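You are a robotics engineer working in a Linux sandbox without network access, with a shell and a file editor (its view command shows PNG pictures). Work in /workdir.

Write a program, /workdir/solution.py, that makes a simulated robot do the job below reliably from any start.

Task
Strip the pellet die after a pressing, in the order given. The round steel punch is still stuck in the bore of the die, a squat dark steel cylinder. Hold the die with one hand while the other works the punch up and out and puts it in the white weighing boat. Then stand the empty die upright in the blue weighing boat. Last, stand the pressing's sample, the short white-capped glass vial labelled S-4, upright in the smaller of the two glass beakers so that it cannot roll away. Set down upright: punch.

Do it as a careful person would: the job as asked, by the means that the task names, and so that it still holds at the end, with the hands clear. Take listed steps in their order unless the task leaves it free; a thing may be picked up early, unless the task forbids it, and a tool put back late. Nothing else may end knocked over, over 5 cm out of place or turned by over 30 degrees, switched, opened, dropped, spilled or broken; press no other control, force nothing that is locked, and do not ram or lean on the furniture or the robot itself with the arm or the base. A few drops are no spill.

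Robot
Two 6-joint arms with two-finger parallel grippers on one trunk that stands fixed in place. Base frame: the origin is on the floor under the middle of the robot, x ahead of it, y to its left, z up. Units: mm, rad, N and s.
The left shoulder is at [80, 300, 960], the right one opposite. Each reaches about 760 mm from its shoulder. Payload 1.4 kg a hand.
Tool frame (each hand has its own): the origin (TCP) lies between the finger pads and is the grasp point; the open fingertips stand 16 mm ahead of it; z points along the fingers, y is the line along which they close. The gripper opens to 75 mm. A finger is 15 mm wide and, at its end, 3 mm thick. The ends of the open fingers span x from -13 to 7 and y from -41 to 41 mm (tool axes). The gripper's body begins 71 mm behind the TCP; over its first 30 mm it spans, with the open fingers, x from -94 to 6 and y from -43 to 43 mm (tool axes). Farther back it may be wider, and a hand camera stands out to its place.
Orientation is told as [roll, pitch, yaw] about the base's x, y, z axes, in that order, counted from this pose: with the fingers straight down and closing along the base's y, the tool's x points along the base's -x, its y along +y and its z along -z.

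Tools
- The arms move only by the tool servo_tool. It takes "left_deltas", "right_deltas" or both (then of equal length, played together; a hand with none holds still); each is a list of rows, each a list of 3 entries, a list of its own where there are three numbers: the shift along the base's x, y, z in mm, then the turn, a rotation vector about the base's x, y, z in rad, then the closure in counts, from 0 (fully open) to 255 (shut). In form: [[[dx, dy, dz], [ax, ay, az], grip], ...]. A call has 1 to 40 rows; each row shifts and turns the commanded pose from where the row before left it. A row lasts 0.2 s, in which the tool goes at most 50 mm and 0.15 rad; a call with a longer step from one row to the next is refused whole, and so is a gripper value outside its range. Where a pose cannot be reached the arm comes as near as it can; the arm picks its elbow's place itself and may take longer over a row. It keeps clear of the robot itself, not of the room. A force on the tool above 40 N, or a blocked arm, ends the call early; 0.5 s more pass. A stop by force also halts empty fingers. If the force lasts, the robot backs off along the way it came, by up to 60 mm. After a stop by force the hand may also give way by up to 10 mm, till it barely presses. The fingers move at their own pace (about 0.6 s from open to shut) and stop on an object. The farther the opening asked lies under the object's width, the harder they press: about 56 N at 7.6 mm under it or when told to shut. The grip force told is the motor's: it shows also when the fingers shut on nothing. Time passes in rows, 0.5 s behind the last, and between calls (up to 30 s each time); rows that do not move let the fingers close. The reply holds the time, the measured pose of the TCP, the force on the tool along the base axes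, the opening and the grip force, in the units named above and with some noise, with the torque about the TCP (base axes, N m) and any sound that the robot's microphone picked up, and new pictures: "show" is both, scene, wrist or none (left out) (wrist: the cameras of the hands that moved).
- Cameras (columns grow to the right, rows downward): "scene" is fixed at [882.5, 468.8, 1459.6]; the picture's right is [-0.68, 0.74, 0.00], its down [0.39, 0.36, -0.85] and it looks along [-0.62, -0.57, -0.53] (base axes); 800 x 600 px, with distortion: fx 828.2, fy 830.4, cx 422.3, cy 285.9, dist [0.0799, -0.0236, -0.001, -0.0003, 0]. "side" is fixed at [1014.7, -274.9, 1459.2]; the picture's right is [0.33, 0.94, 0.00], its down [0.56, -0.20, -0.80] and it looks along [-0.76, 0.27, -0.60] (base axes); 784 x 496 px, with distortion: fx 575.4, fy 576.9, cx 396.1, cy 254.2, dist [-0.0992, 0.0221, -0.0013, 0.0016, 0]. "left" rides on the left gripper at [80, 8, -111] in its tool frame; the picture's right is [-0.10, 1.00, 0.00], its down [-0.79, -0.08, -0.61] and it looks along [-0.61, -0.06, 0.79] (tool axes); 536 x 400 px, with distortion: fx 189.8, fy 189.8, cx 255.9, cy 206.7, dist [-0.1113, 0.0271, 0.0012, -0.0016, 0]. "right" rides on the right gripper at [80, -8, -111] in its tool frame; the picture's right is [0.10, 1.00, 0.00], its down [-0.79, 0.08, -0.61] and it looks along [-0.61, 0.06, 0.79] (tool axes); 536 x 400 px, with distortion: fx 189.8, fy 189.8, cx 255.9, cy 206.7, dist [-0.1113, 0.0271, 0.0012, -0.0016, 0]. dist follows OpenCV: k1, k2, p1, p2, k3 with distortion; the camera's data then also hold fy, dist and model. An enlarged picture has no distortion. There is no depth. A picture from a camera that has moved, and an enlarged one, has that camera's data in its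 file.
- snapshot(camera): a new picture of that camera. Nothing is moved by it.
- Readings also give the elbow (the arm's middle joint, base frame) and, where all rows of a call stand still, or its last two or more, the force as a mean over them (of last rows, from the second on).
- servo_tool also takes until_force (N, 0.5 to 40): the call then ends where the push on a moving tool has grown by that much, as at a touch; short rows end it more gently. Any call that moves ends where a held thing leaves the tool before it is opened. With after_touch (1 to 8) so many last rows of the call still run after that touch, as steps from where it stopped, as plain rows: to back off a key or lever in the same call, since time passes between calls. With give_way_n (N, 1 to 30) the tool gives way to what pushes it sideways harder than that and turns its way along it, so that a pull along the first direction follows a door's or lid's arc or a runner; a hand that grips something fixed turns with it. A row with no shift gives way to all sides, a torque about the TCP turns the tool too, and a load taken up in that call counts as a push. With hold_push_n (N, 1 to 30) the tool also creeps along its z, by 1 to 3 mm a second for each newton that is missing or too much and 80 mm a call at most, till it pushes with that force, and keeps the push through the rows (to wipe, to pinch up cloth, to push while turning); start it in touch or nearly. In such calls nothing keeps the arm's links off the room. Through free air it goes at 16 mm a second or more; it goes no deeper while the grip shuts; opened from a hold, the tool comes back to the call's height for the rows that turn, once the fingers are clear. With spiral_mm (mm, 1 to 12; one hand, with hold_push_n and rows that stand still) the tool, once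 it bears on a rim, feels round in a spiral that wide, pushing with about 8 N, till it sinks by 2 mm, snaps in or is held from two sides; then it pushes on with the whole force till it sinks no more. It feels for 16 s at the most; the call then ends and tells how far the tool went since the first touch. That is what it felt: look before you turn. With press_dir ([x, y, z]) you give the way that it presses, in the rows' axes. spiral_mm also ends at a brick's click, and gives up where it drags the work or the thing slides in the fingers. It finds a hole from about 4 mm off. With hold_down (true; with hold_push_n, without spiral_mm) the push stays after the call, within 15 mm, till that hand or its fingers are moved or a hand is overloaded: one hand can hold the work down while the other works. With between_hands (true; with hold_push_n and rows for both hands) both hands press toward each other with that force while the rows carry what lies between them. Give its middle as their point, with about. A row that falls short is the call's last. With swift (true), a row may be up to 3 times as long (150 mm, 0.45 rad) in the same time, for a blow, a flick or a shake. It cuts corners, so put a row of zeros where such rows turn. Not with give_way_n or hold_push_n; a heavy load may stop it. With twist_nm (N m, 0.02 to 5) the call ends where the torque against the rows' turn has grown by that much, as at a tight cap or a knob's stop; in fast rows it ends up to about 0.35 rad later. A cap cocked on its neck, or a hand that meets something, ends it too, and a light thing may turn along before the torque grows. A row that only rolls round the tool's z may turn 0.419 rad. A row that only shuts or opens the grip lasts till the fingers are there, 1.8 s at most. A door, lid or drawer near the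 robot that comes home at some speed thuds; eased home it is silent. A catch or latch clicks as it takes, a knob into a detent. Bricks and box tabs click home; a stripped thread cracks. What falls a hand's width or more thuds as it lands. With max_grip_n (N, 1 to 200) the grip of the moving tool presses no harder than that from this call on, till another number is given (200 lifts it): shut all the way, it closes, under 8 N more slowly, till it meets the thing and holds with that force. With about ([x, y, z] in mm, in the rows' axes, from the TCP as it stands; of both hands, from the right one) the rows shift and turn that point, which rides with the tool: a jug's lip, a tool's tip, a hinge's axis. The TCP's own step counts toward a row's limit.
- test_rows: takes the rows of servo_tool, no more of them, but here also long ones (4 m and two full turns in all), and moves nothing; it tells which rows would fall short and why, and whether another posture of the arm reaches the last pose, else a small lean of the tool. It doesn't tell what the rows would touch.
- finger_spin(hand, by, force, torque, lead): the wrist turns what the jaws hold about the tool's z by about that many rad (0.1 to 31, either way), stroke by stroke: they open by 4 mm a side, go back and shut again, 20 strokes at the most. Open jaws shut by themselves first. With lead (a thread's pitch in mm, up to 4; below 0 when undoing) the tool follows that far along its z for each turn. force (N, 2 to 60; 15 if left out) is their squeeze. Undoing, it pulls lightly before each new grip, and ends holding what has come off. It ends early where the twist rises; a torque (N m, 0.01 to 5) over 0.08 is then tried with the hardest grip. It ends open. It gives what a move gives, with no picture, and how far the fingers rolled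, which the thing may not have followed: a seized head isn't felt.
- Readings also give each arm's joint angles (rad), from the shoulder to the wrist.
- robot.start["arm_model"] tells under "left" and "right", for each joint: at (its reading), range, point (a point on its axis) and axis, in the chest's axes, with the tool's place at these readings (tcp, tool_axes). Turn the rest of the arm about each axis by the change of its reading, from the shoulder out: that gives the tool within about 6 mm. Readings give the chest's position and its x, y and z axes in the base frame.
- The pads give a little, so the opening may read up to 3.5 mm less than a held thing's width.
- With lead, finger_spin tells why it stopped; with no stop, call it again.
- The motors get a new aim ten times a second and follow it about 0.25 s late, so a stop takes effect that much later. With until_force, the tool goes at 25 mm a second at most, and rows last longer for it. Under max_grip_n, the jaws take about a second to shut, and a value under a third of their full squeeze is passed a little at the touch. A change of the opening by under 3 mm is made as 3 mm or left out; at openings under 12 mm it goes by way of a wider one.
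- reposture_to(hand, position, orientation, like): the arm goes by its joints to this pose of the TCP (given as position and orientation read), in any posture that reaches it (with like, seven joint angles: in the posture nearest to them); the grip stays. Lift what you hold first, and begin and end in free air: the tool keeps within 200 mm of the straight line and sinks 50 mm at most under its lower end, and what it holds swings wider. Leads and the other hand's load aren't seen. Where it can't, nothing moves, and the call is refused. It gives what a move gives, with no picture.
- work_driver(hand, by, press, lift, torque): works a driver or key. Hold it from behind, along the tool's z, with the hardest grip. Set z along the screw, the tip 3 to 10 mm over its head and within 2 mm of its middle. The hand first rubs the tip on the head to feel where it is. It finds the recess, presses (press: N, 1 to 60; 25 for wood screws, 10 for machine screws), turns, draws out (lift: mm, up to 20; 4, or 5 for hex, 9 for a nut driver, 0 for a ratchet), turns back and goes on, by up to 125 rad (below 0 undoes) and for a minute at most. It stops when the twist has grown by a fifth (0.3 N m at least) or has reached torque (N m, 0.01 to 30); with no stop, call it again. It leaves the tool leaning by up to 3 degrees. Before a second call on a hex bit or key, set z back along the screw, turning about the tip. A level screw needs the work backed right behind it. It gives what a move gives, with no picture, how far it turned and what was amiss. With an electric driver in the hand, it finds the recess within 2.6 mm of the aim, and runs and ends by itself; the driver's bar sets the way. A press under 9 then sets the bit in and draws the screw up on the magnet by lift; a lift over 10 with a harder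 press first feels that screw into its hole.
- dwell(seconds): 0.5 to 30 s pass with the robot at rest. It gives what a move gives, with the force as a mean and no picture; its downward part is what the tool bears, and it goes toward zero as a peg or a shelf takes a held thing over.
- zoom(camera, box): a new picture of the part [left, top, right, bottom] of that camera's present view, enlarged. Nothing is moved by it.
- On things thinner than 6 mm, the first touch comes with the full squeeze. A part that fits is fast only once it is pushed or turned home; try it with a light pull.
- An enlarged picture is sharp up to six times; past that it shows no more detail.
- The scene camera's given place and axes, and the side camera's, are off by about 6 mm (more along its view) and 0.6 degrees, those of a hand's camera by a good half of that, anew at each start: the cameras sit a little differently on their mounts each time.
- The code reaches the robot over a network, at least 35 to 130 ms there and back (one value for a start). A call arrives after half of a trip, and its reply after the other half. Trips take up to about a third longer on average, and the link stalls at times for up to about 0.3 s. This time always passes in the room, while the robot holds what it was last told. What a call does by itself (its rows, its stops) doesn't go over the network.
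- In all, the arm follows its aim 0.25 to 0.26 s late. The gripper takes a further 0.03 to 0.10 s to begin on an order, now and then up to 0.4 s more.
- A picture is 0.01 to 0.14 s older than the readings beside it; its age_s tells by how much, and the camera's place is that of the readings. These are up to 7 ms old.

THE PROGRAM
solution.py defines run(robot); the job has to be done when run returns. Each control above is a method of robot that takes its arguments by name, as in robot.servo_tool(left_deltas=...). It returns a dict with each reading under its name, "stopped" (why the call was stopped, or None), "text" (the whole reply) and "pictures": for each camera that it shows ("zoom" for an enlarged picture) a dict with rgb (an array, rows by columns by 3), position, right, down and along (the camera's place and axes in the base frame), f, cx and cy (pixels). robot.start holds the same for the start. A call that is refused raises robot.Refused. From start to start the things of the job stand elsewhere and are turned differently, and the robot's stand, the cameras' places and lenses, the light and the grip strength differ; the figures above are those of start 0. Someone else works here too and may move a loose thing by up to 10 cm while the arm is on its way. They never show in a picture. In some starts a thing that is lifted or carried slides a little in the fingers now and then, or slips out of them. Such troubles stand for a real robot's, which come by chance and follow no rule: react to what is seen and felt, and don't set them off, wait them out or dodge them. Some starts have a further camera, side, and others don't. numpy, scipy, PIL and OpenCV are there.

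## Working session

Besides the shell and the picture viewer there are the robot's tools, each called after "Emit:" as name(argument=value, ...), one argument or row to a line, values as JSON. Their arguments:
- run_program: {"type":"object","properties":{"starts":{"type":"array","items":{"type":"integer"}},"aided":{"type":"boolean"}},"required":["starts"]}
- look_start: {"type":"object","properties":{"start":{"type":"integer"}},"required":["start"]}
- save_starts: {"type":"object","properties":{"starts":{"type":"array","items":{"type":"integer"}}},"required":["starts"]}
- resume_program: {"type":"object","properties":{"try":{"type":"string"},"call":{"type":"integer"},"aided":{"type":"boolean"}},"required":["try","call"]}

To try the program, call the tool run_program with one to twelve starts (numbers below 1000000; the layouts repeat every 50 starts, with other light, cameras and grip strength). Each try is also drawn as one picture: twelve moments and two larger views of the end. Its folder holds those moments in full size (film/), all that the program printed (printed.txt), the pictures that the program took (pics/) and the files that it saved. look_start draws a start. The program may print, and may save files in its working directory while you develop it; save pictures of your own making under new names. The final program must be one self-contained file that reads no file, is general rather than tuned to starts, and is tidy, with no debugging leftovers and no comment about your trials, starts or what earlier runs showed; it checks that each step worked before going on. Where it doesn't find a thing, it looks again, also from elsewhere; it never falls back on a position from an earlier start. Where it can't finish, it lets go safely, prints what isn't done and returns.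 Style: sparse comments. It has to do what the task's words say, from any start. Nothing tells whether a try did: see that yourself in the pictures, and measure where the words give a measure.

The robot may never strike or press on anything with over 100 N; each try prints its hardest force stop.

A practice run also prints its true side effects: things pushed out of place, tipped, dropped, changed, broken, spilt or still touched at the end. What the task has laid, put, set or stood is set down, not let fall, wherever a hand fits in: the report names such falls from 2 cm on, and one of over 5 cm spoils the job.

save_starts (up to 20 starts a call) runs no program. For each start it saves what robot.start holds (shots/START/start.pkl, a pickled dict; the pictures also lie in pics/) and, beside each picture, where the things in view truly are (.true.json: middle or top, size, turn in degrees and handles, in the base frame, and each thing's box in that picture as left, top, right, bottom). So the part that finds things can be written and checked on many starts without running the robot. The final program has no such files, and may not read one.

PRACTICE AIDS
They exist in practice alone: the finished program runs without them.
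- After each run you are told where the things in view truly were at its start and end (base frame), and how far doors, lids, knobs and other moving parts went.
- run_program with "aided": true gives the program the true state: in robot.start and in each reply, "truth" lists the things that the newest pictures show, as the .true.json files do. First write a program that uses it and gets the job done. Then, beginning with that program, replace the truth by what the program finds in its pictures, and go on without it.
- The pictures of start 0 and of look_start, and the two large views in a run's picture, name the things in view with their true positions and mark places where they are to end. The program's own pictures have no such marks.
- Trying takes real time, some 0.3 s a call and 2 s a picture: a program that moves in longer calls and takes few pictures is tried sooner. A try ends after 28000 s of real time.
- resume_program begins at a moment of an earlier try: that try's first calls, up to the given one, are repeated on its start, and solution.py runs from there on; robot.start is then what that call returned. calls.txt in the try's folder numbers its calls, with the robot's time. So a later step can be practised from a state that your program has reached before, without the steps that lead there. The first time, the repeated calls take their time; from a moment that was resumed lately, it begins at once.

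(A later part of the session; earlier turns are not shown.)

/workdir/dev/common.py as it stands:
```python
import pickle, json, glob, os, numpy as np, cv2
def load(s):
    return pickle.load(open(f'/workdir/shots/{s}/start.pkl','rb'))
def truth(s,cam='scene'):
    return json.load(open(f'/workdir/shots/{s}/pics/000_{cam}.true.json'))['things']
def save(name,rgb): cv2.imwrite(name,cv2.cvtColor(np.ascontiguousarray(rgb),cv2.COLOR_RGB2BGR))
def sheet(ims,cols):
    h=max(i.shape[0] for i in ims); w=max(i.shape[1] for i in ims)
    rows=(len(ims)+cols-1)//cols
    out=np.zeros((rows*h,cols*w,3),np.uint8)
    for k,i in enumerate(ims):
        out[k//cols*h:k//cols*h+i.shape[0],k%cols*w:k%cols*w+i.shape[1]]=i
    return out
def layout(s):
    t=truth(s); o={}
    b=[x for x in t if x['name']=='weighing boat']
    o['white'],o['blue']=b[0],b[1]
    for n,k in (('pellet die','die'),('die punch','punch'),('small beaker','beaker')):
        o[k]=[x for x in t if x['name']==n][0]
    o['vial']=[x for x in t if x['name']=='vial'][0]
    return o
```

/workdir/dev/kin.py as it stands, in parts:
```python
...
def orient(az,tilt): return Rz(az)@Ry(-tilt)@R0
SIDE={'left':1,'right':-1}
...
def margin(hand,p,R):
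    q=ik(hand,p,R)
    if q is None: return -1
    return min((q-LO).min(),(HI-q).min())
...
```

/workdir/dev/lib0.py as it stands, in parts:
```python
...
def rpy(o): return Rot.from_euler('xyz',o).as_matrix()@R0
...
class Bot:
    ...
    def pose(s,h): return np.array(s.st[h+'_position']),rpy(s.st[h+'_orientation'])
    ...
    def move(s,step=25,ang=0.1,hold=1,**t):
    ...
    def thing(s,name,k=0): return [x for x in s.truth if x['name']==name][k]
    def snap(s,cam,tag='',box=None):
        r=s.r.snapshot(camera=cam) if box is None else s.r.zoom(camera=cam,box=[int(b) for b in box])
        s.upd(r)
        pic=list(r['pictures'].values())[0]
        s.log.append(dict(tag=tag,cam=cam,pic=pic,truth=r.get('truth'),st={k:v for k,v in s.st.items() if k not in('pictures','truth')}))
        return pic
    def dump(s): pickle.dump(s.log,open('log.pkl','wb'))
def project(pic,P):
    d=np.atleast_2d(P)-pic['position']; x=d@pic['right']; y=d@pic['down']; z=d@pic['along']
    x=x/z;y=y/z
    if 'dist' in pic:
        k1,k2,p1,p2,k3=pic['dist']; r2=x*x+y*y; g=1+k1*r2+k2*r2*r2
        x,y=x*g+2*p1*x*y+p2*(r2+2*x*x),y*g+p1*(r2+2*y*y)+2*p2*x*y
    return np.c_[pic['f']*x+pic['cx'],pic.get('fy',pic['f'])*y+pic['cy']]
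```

View /workdir/dev/a.png

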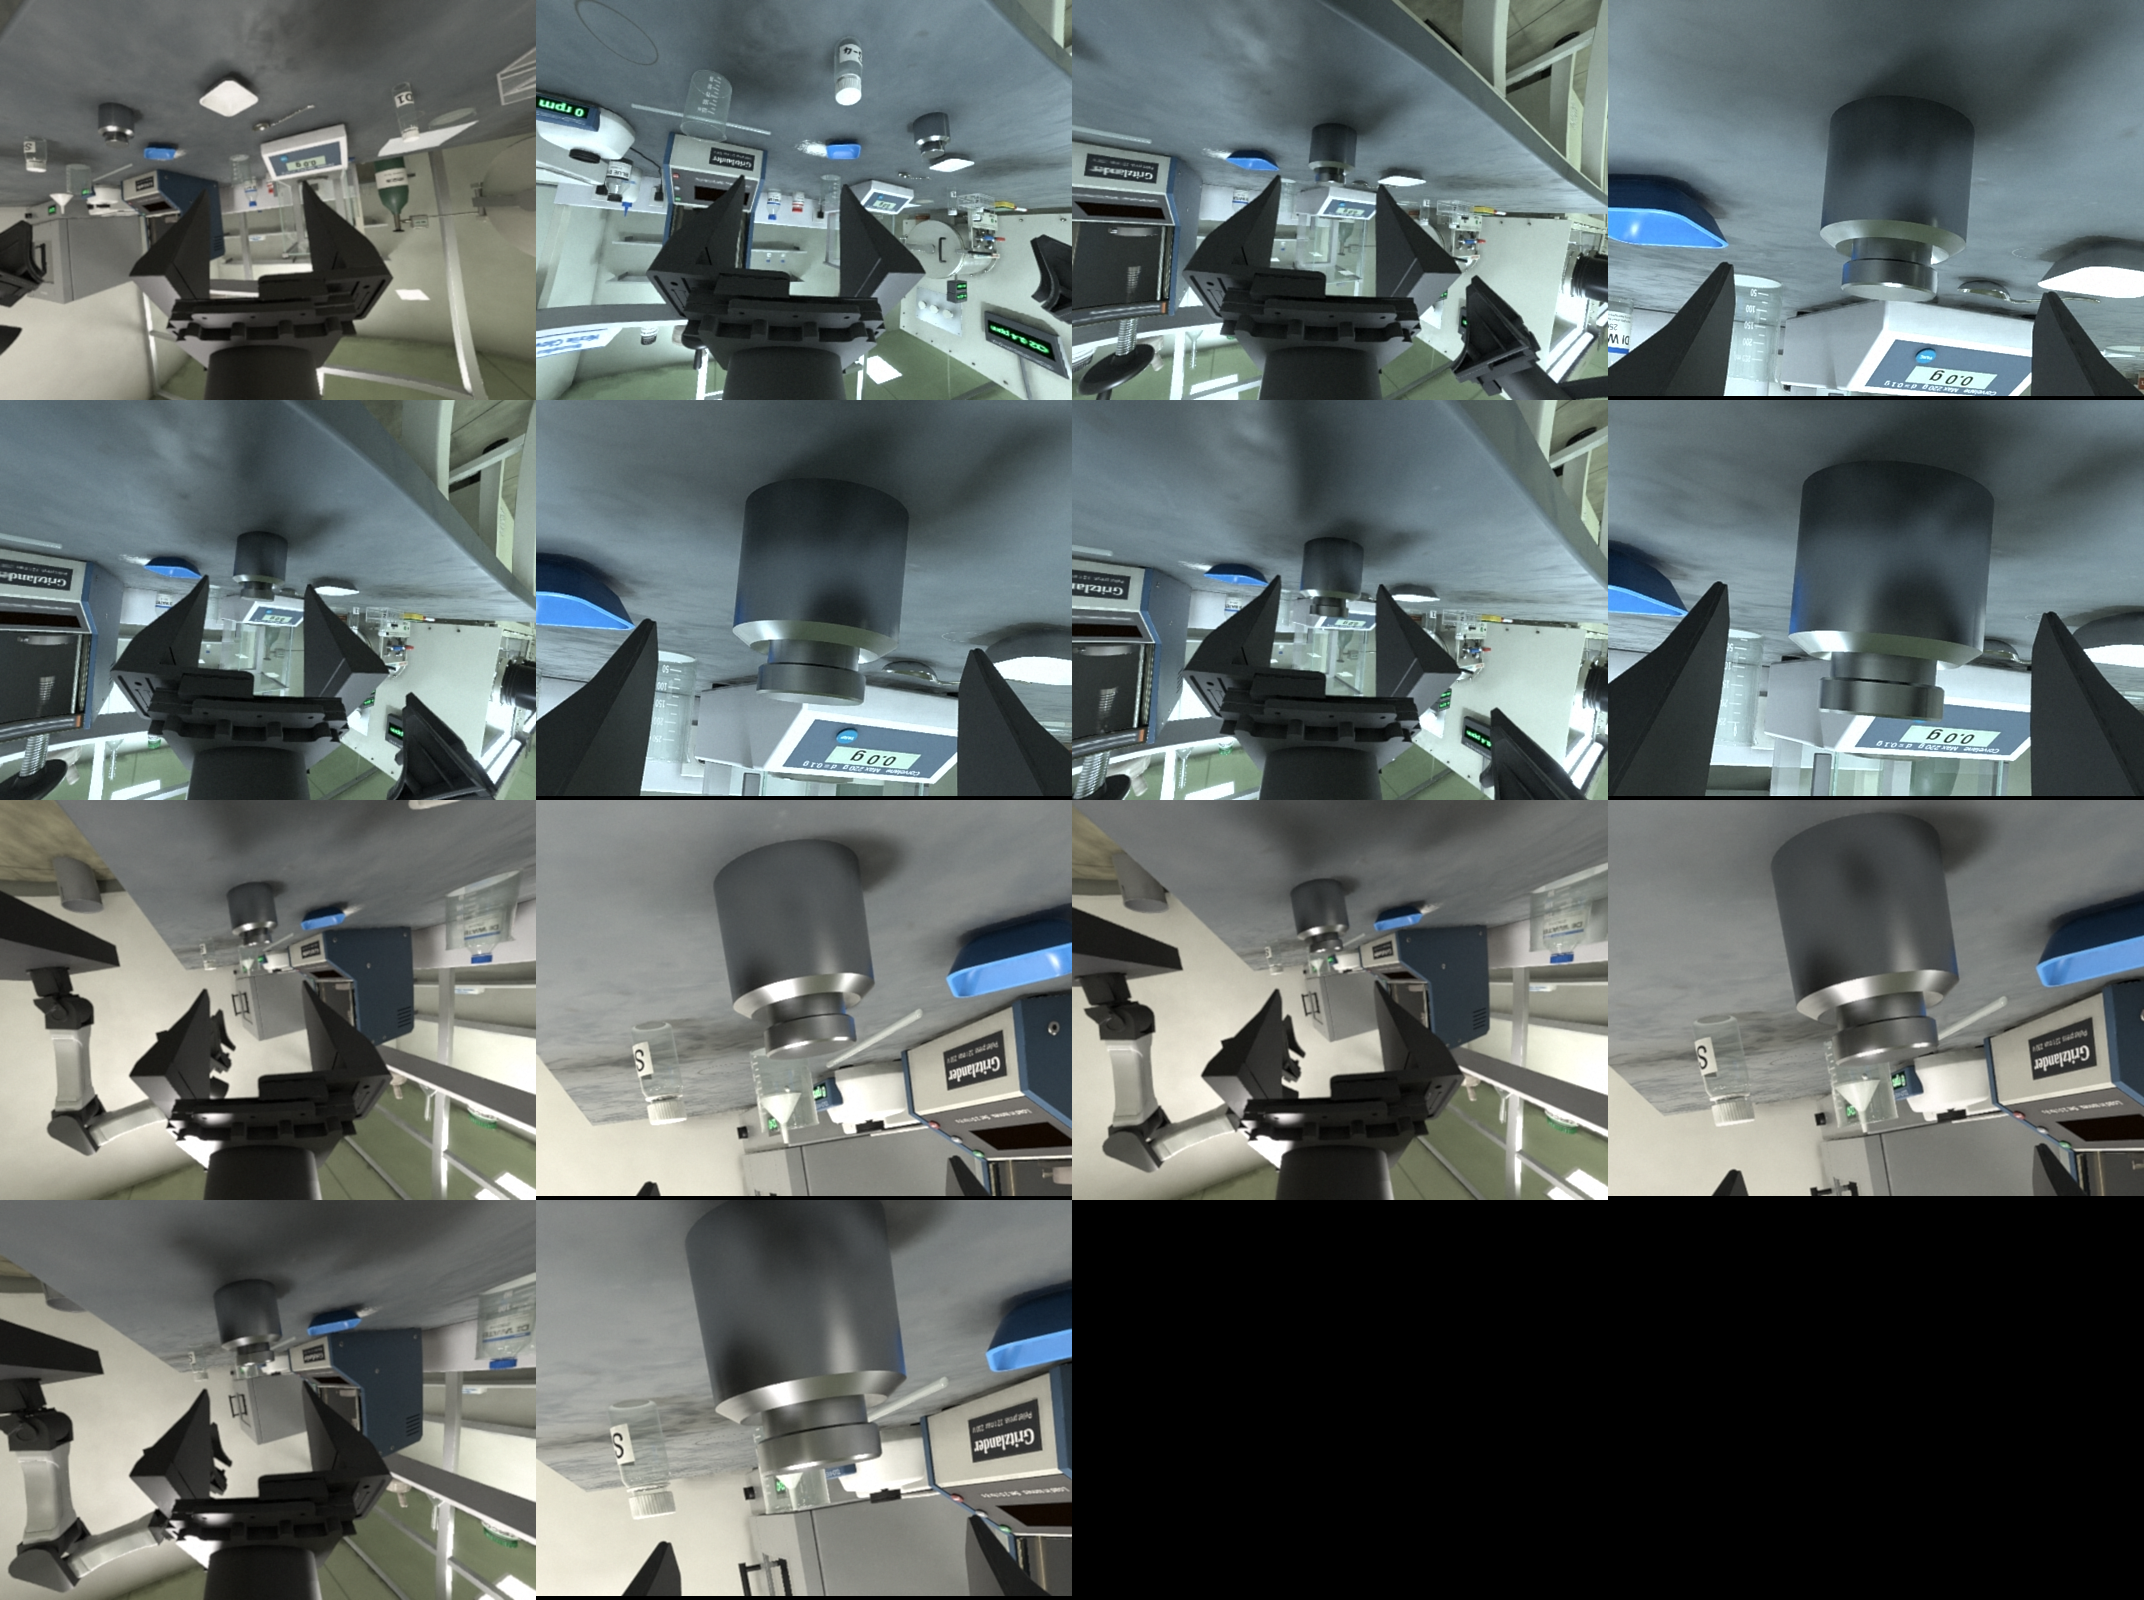

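View /workdir/dev/b.png

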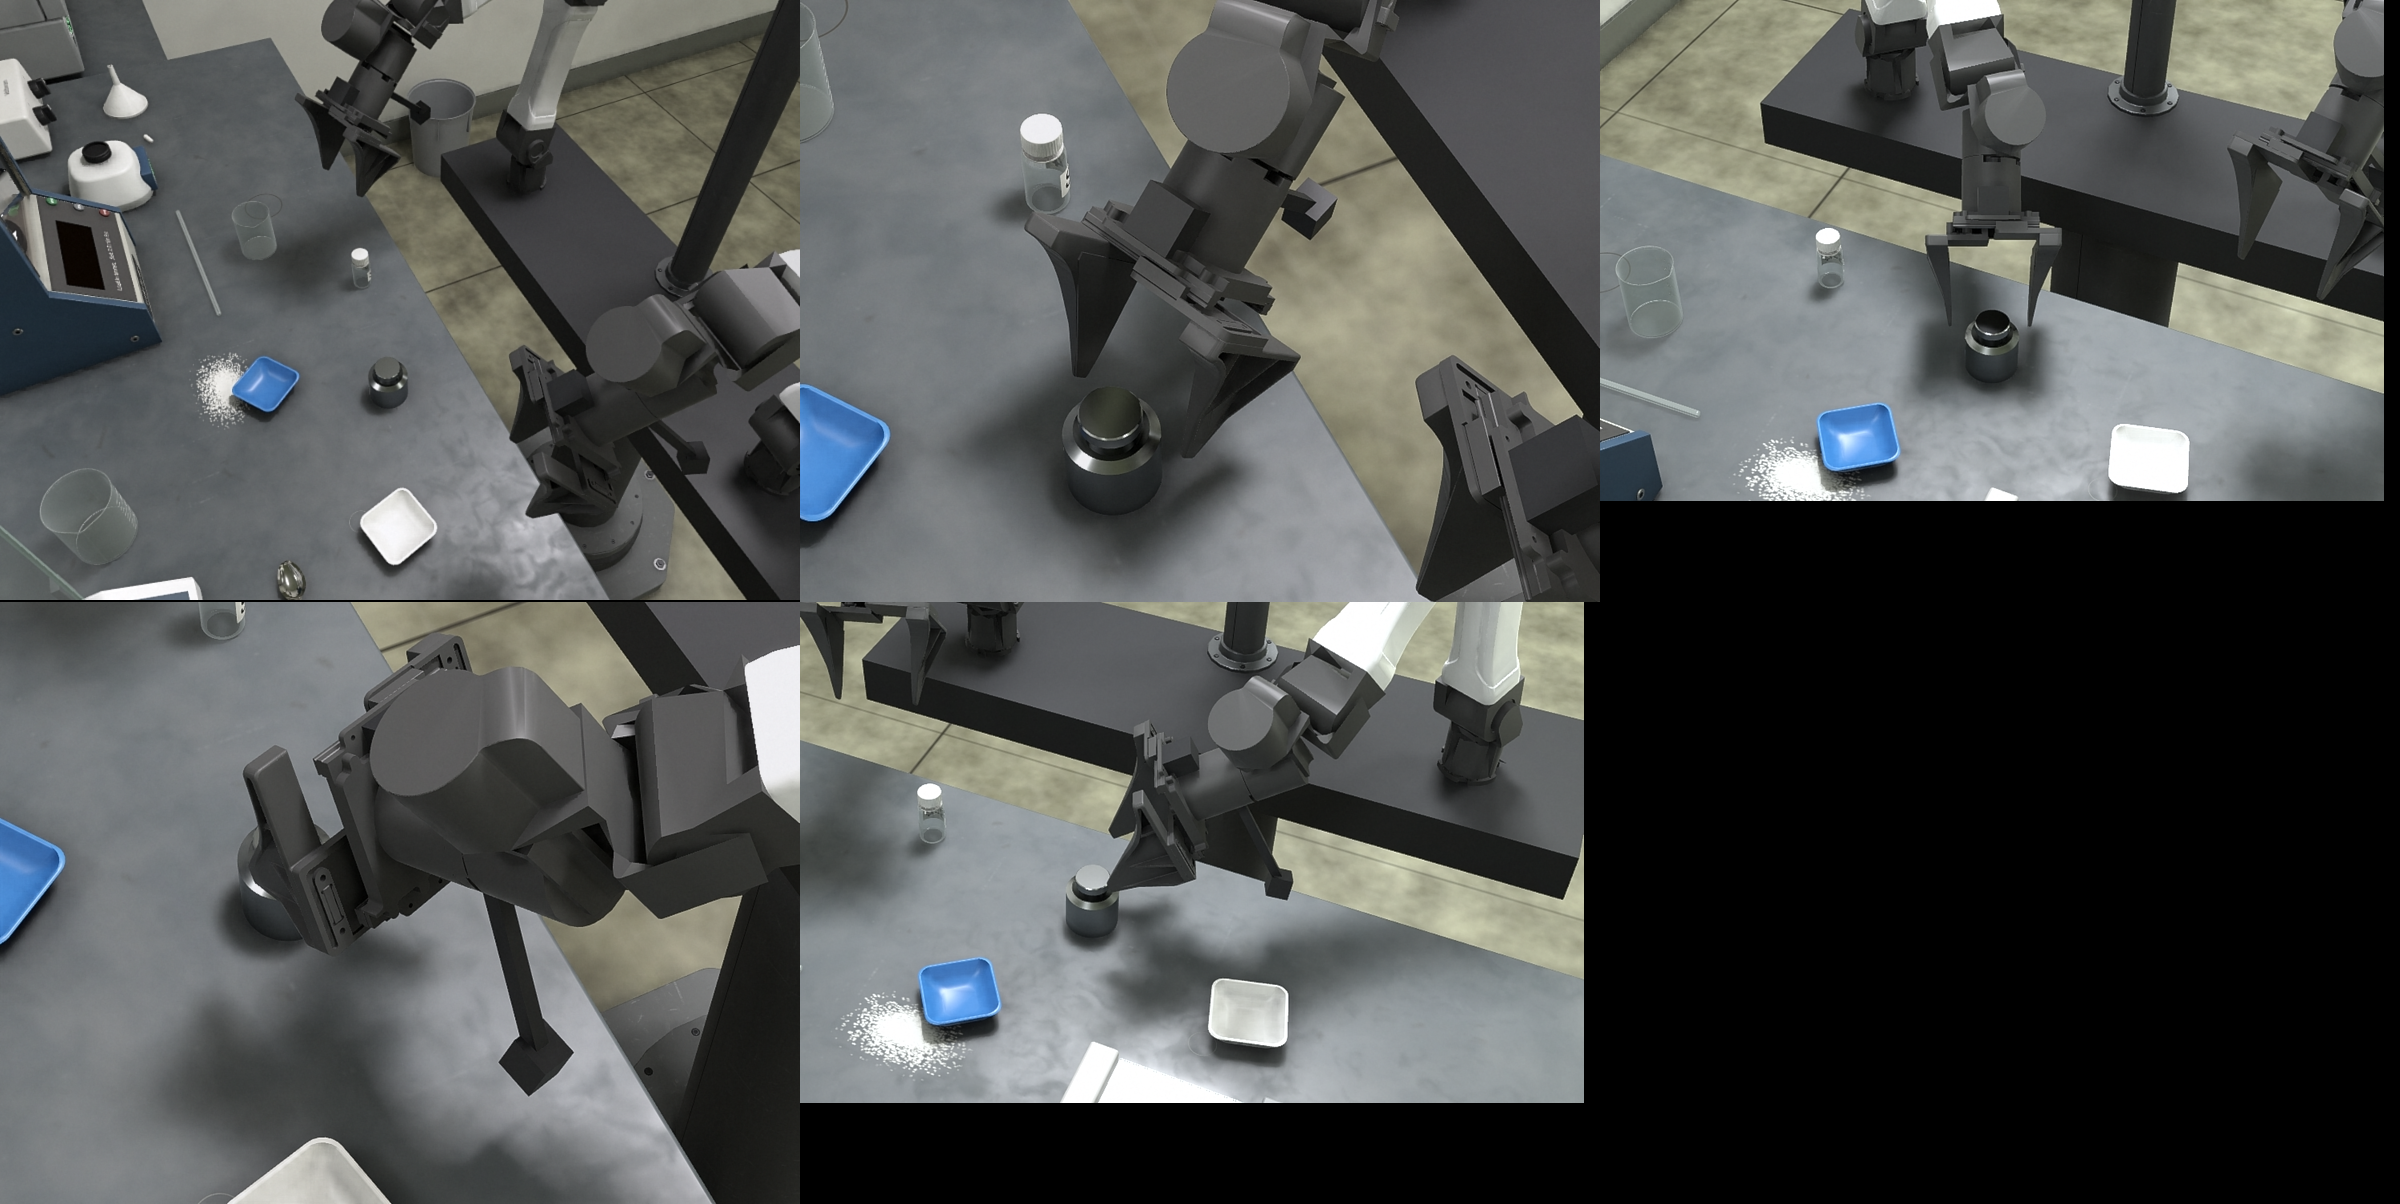

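```bash
cd /workdir/dev; cat > ov.py <<'E'
from common import *
from lib0 import *
L=pickle.load(open('/workdir/runs/004_start6/log.pkl','rb'))
ims=[]
t=np.linspace(0,2*np.pi,60)
for e in L:
    if not e['tag'].endswith('z') and e['tag']!='hand': continue
    im=e['pic']['rgb'].copy()
    for r,z in ((26,0),(26,34),(20,40),(17,49),(17,59)):
        u=project(e['pic'],np.c_[450+r*np.cos(t),r*np.sin(t),860+z+0*t])
        cv2.polylines(im,[(u*16).astype(np.int32)],False,(255,0,0),1,cv2.LINE_AA,4)
    if e['cam'] in SIDE:
        h=e['cam']; p=np.array(e['st'][h+'_position']); R=rpy(e['st'][h+'_orientation'])
        print(h,R.T@(e['pic']['position']-p),R.T@e['pic']['right'],R.T@e['pic']['along'])
        for sy in (-1,1):
            u=project(e['pic'],p+np.array([[7,sy*37.5,-20],[7,sy*37.5,16],[-7,sy*37.5,16],[-7,sy*37.5,-20]])@R.T)
            cv2.polylines(im,[(u*16).astype(np.int32)],False,(0,255,0),1,cv2.LINE_AA,4)
    ims.append(im)
save('a.png',sheet([i for i in ims if i.shape[1]==536],3))
E
python3 ov.py
```

```text
right [  80.18   -8.07 -110.37] [0.1 1.  0. ] [-0.61  0.06  0.79]
right [  80.51   -8.1  -110.35] [0.1 1.  0. ] [-0.61  0.06  0.79]
right [  80.29   -8.38 -110.63] [0.1 1.  0. ] [-0.61  0.06  0.79]
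left [  79.93    7.76 -110.  ] [-0.1  1.  -0. ] [-0.61 -0.06  0.79]
left [  79.93    7.95 -110.04] [-0.1  1.  -0. ] [-0.61 -0.06  0.79]
left [  79.82    7.93 -110.2 ] [-0.1  1.   0. ] [-0.61 -0.06  0.79]
```

View /workdir/dev/a.png

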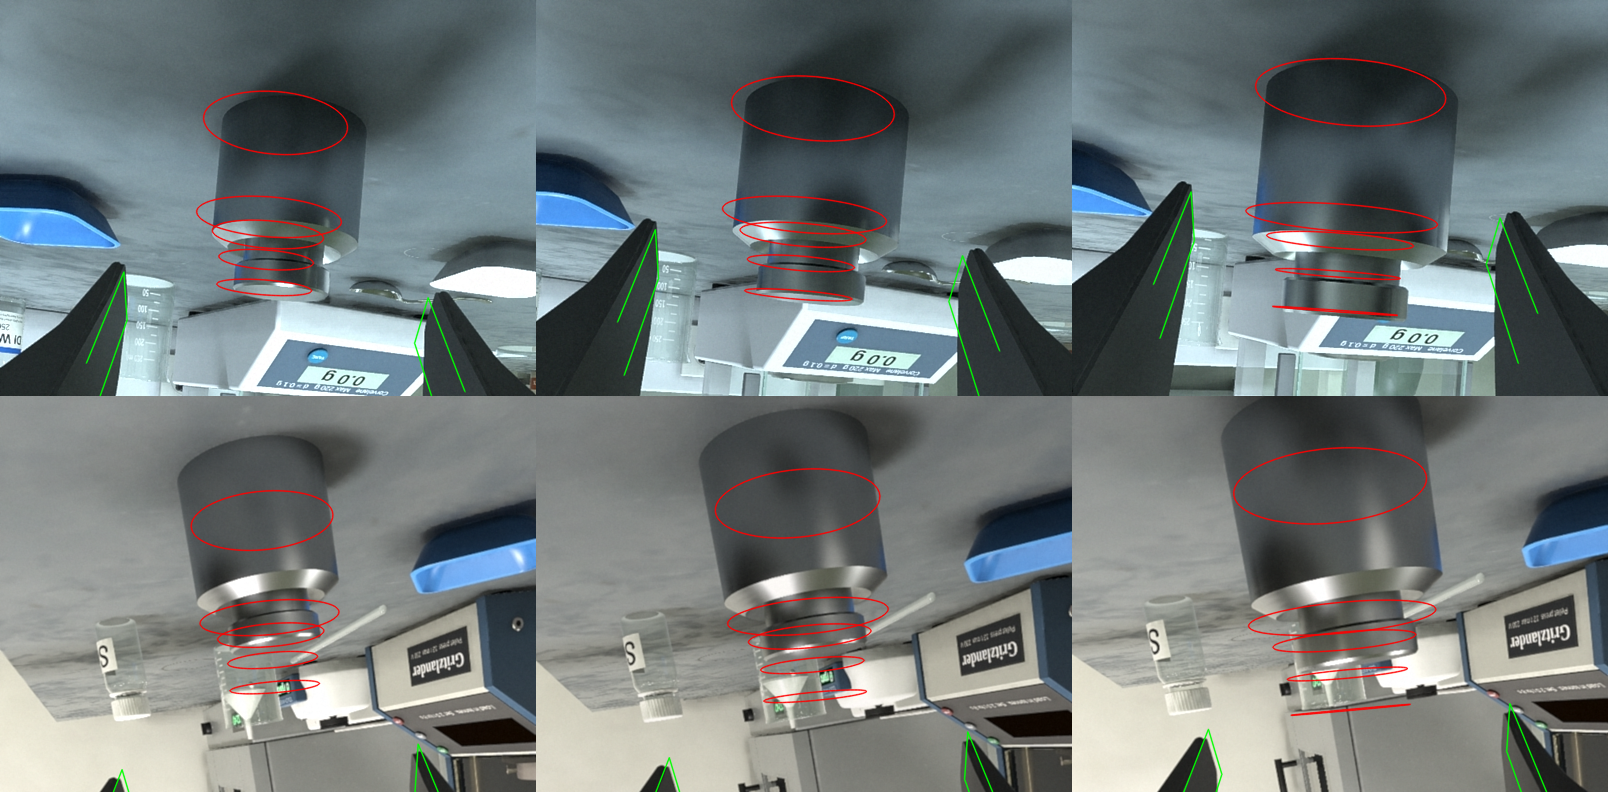

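```bash
cd /workdir; cat > solution.py <<'E'
import sys; sys.path.insert(0,'/workdir/dev')
from lib0 import *
D=np.radians
BASE={'left':np.array([60,300,0]),'right':np.array([60,-300,0])}
def zoom_on(b,cam,pic,c,half,tag):
    u=project(pic,c)[0]; s=pic['f']*half/((c-pic['position'])@pic['along'])
    H,W=pic['rgb'].shape[:2]
    box=[max(0,u[0]-s*W/H),max(0,u[1]-s),min(W,u[0]+s*W/H),min(H,u[1]+s)]
    if box[2]-box[0]<20 or box[3]-box[1]<20: return
    return b.snap(cam,tag,box)
def run(robot):
    b=Bot(robot)
    T={k:np.array(b.thing(n,i)['centre']) for k,n,i in (('die','pellet die',0),('white','weighing boat',0),('blue','weighing boat',1),('vial','vial',0),('beaker','small beaker',0))}
    pl,Rl=b.pose('left'); pr,Rr=b.pose('right')
    b.move(left=(pl+[0,0,100],orient(0,D(10))),right=(pr+[0,0,100],orient(0,D(10))))
    home={'left':(np.array([340,330,1060]),orient(D(-10),D(40))),'right':(np.array([340,-330,1060]),orient(D(10),D(40)))}
    b.move(**home)
    for h in SIDE:
        pic=b.snap(h,'home')
        b.snap(h,'fingers',[180,150,340,270])
    for c in ('scene','side'):
        if c not in robot.start['pictures']: continue
        pic=b.snap(c,'home')
        for k in T: zoom_on(b,c,pic,T[k]+[0,0,5],60,k)
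    for h,k,t,z,daz in (('right','die',50,990,0),('right','blue',50,960,0),('right','beaker',30,1000,0),('right','vial',30,980,0),('left','white',55,960,0),('left','die',55,980,-50),('left','blue',55,960,0)):
        v=T[k]-BASE[h]; az=np.arctan2(v[1],v[0])+D(daz); R=orient(az,D(t))
        p=np.array([T[k][0],T[k][1],z])-30*np.array([np.cos(az),np.sin(az),0])
        if margin(h,p*[1,1,0]+[0,0,1040],R)<0.03: continue
        o='left' if h=='right' else 'right'
        b.move(**{h:(p*[1,1,0]+[0,0,1040],R),o:home[o]})
        b.move(**{h:(p,R)})
        pic=b.snap(h,k+'_full')
        zoom_on(b,h,pic,T[k]+[0,0,5],75,k)
        b.move(**{h:(p*[1,1,0]+[0,0,1040],R)})
    b.dump()
E
```

```text
(no output)
```

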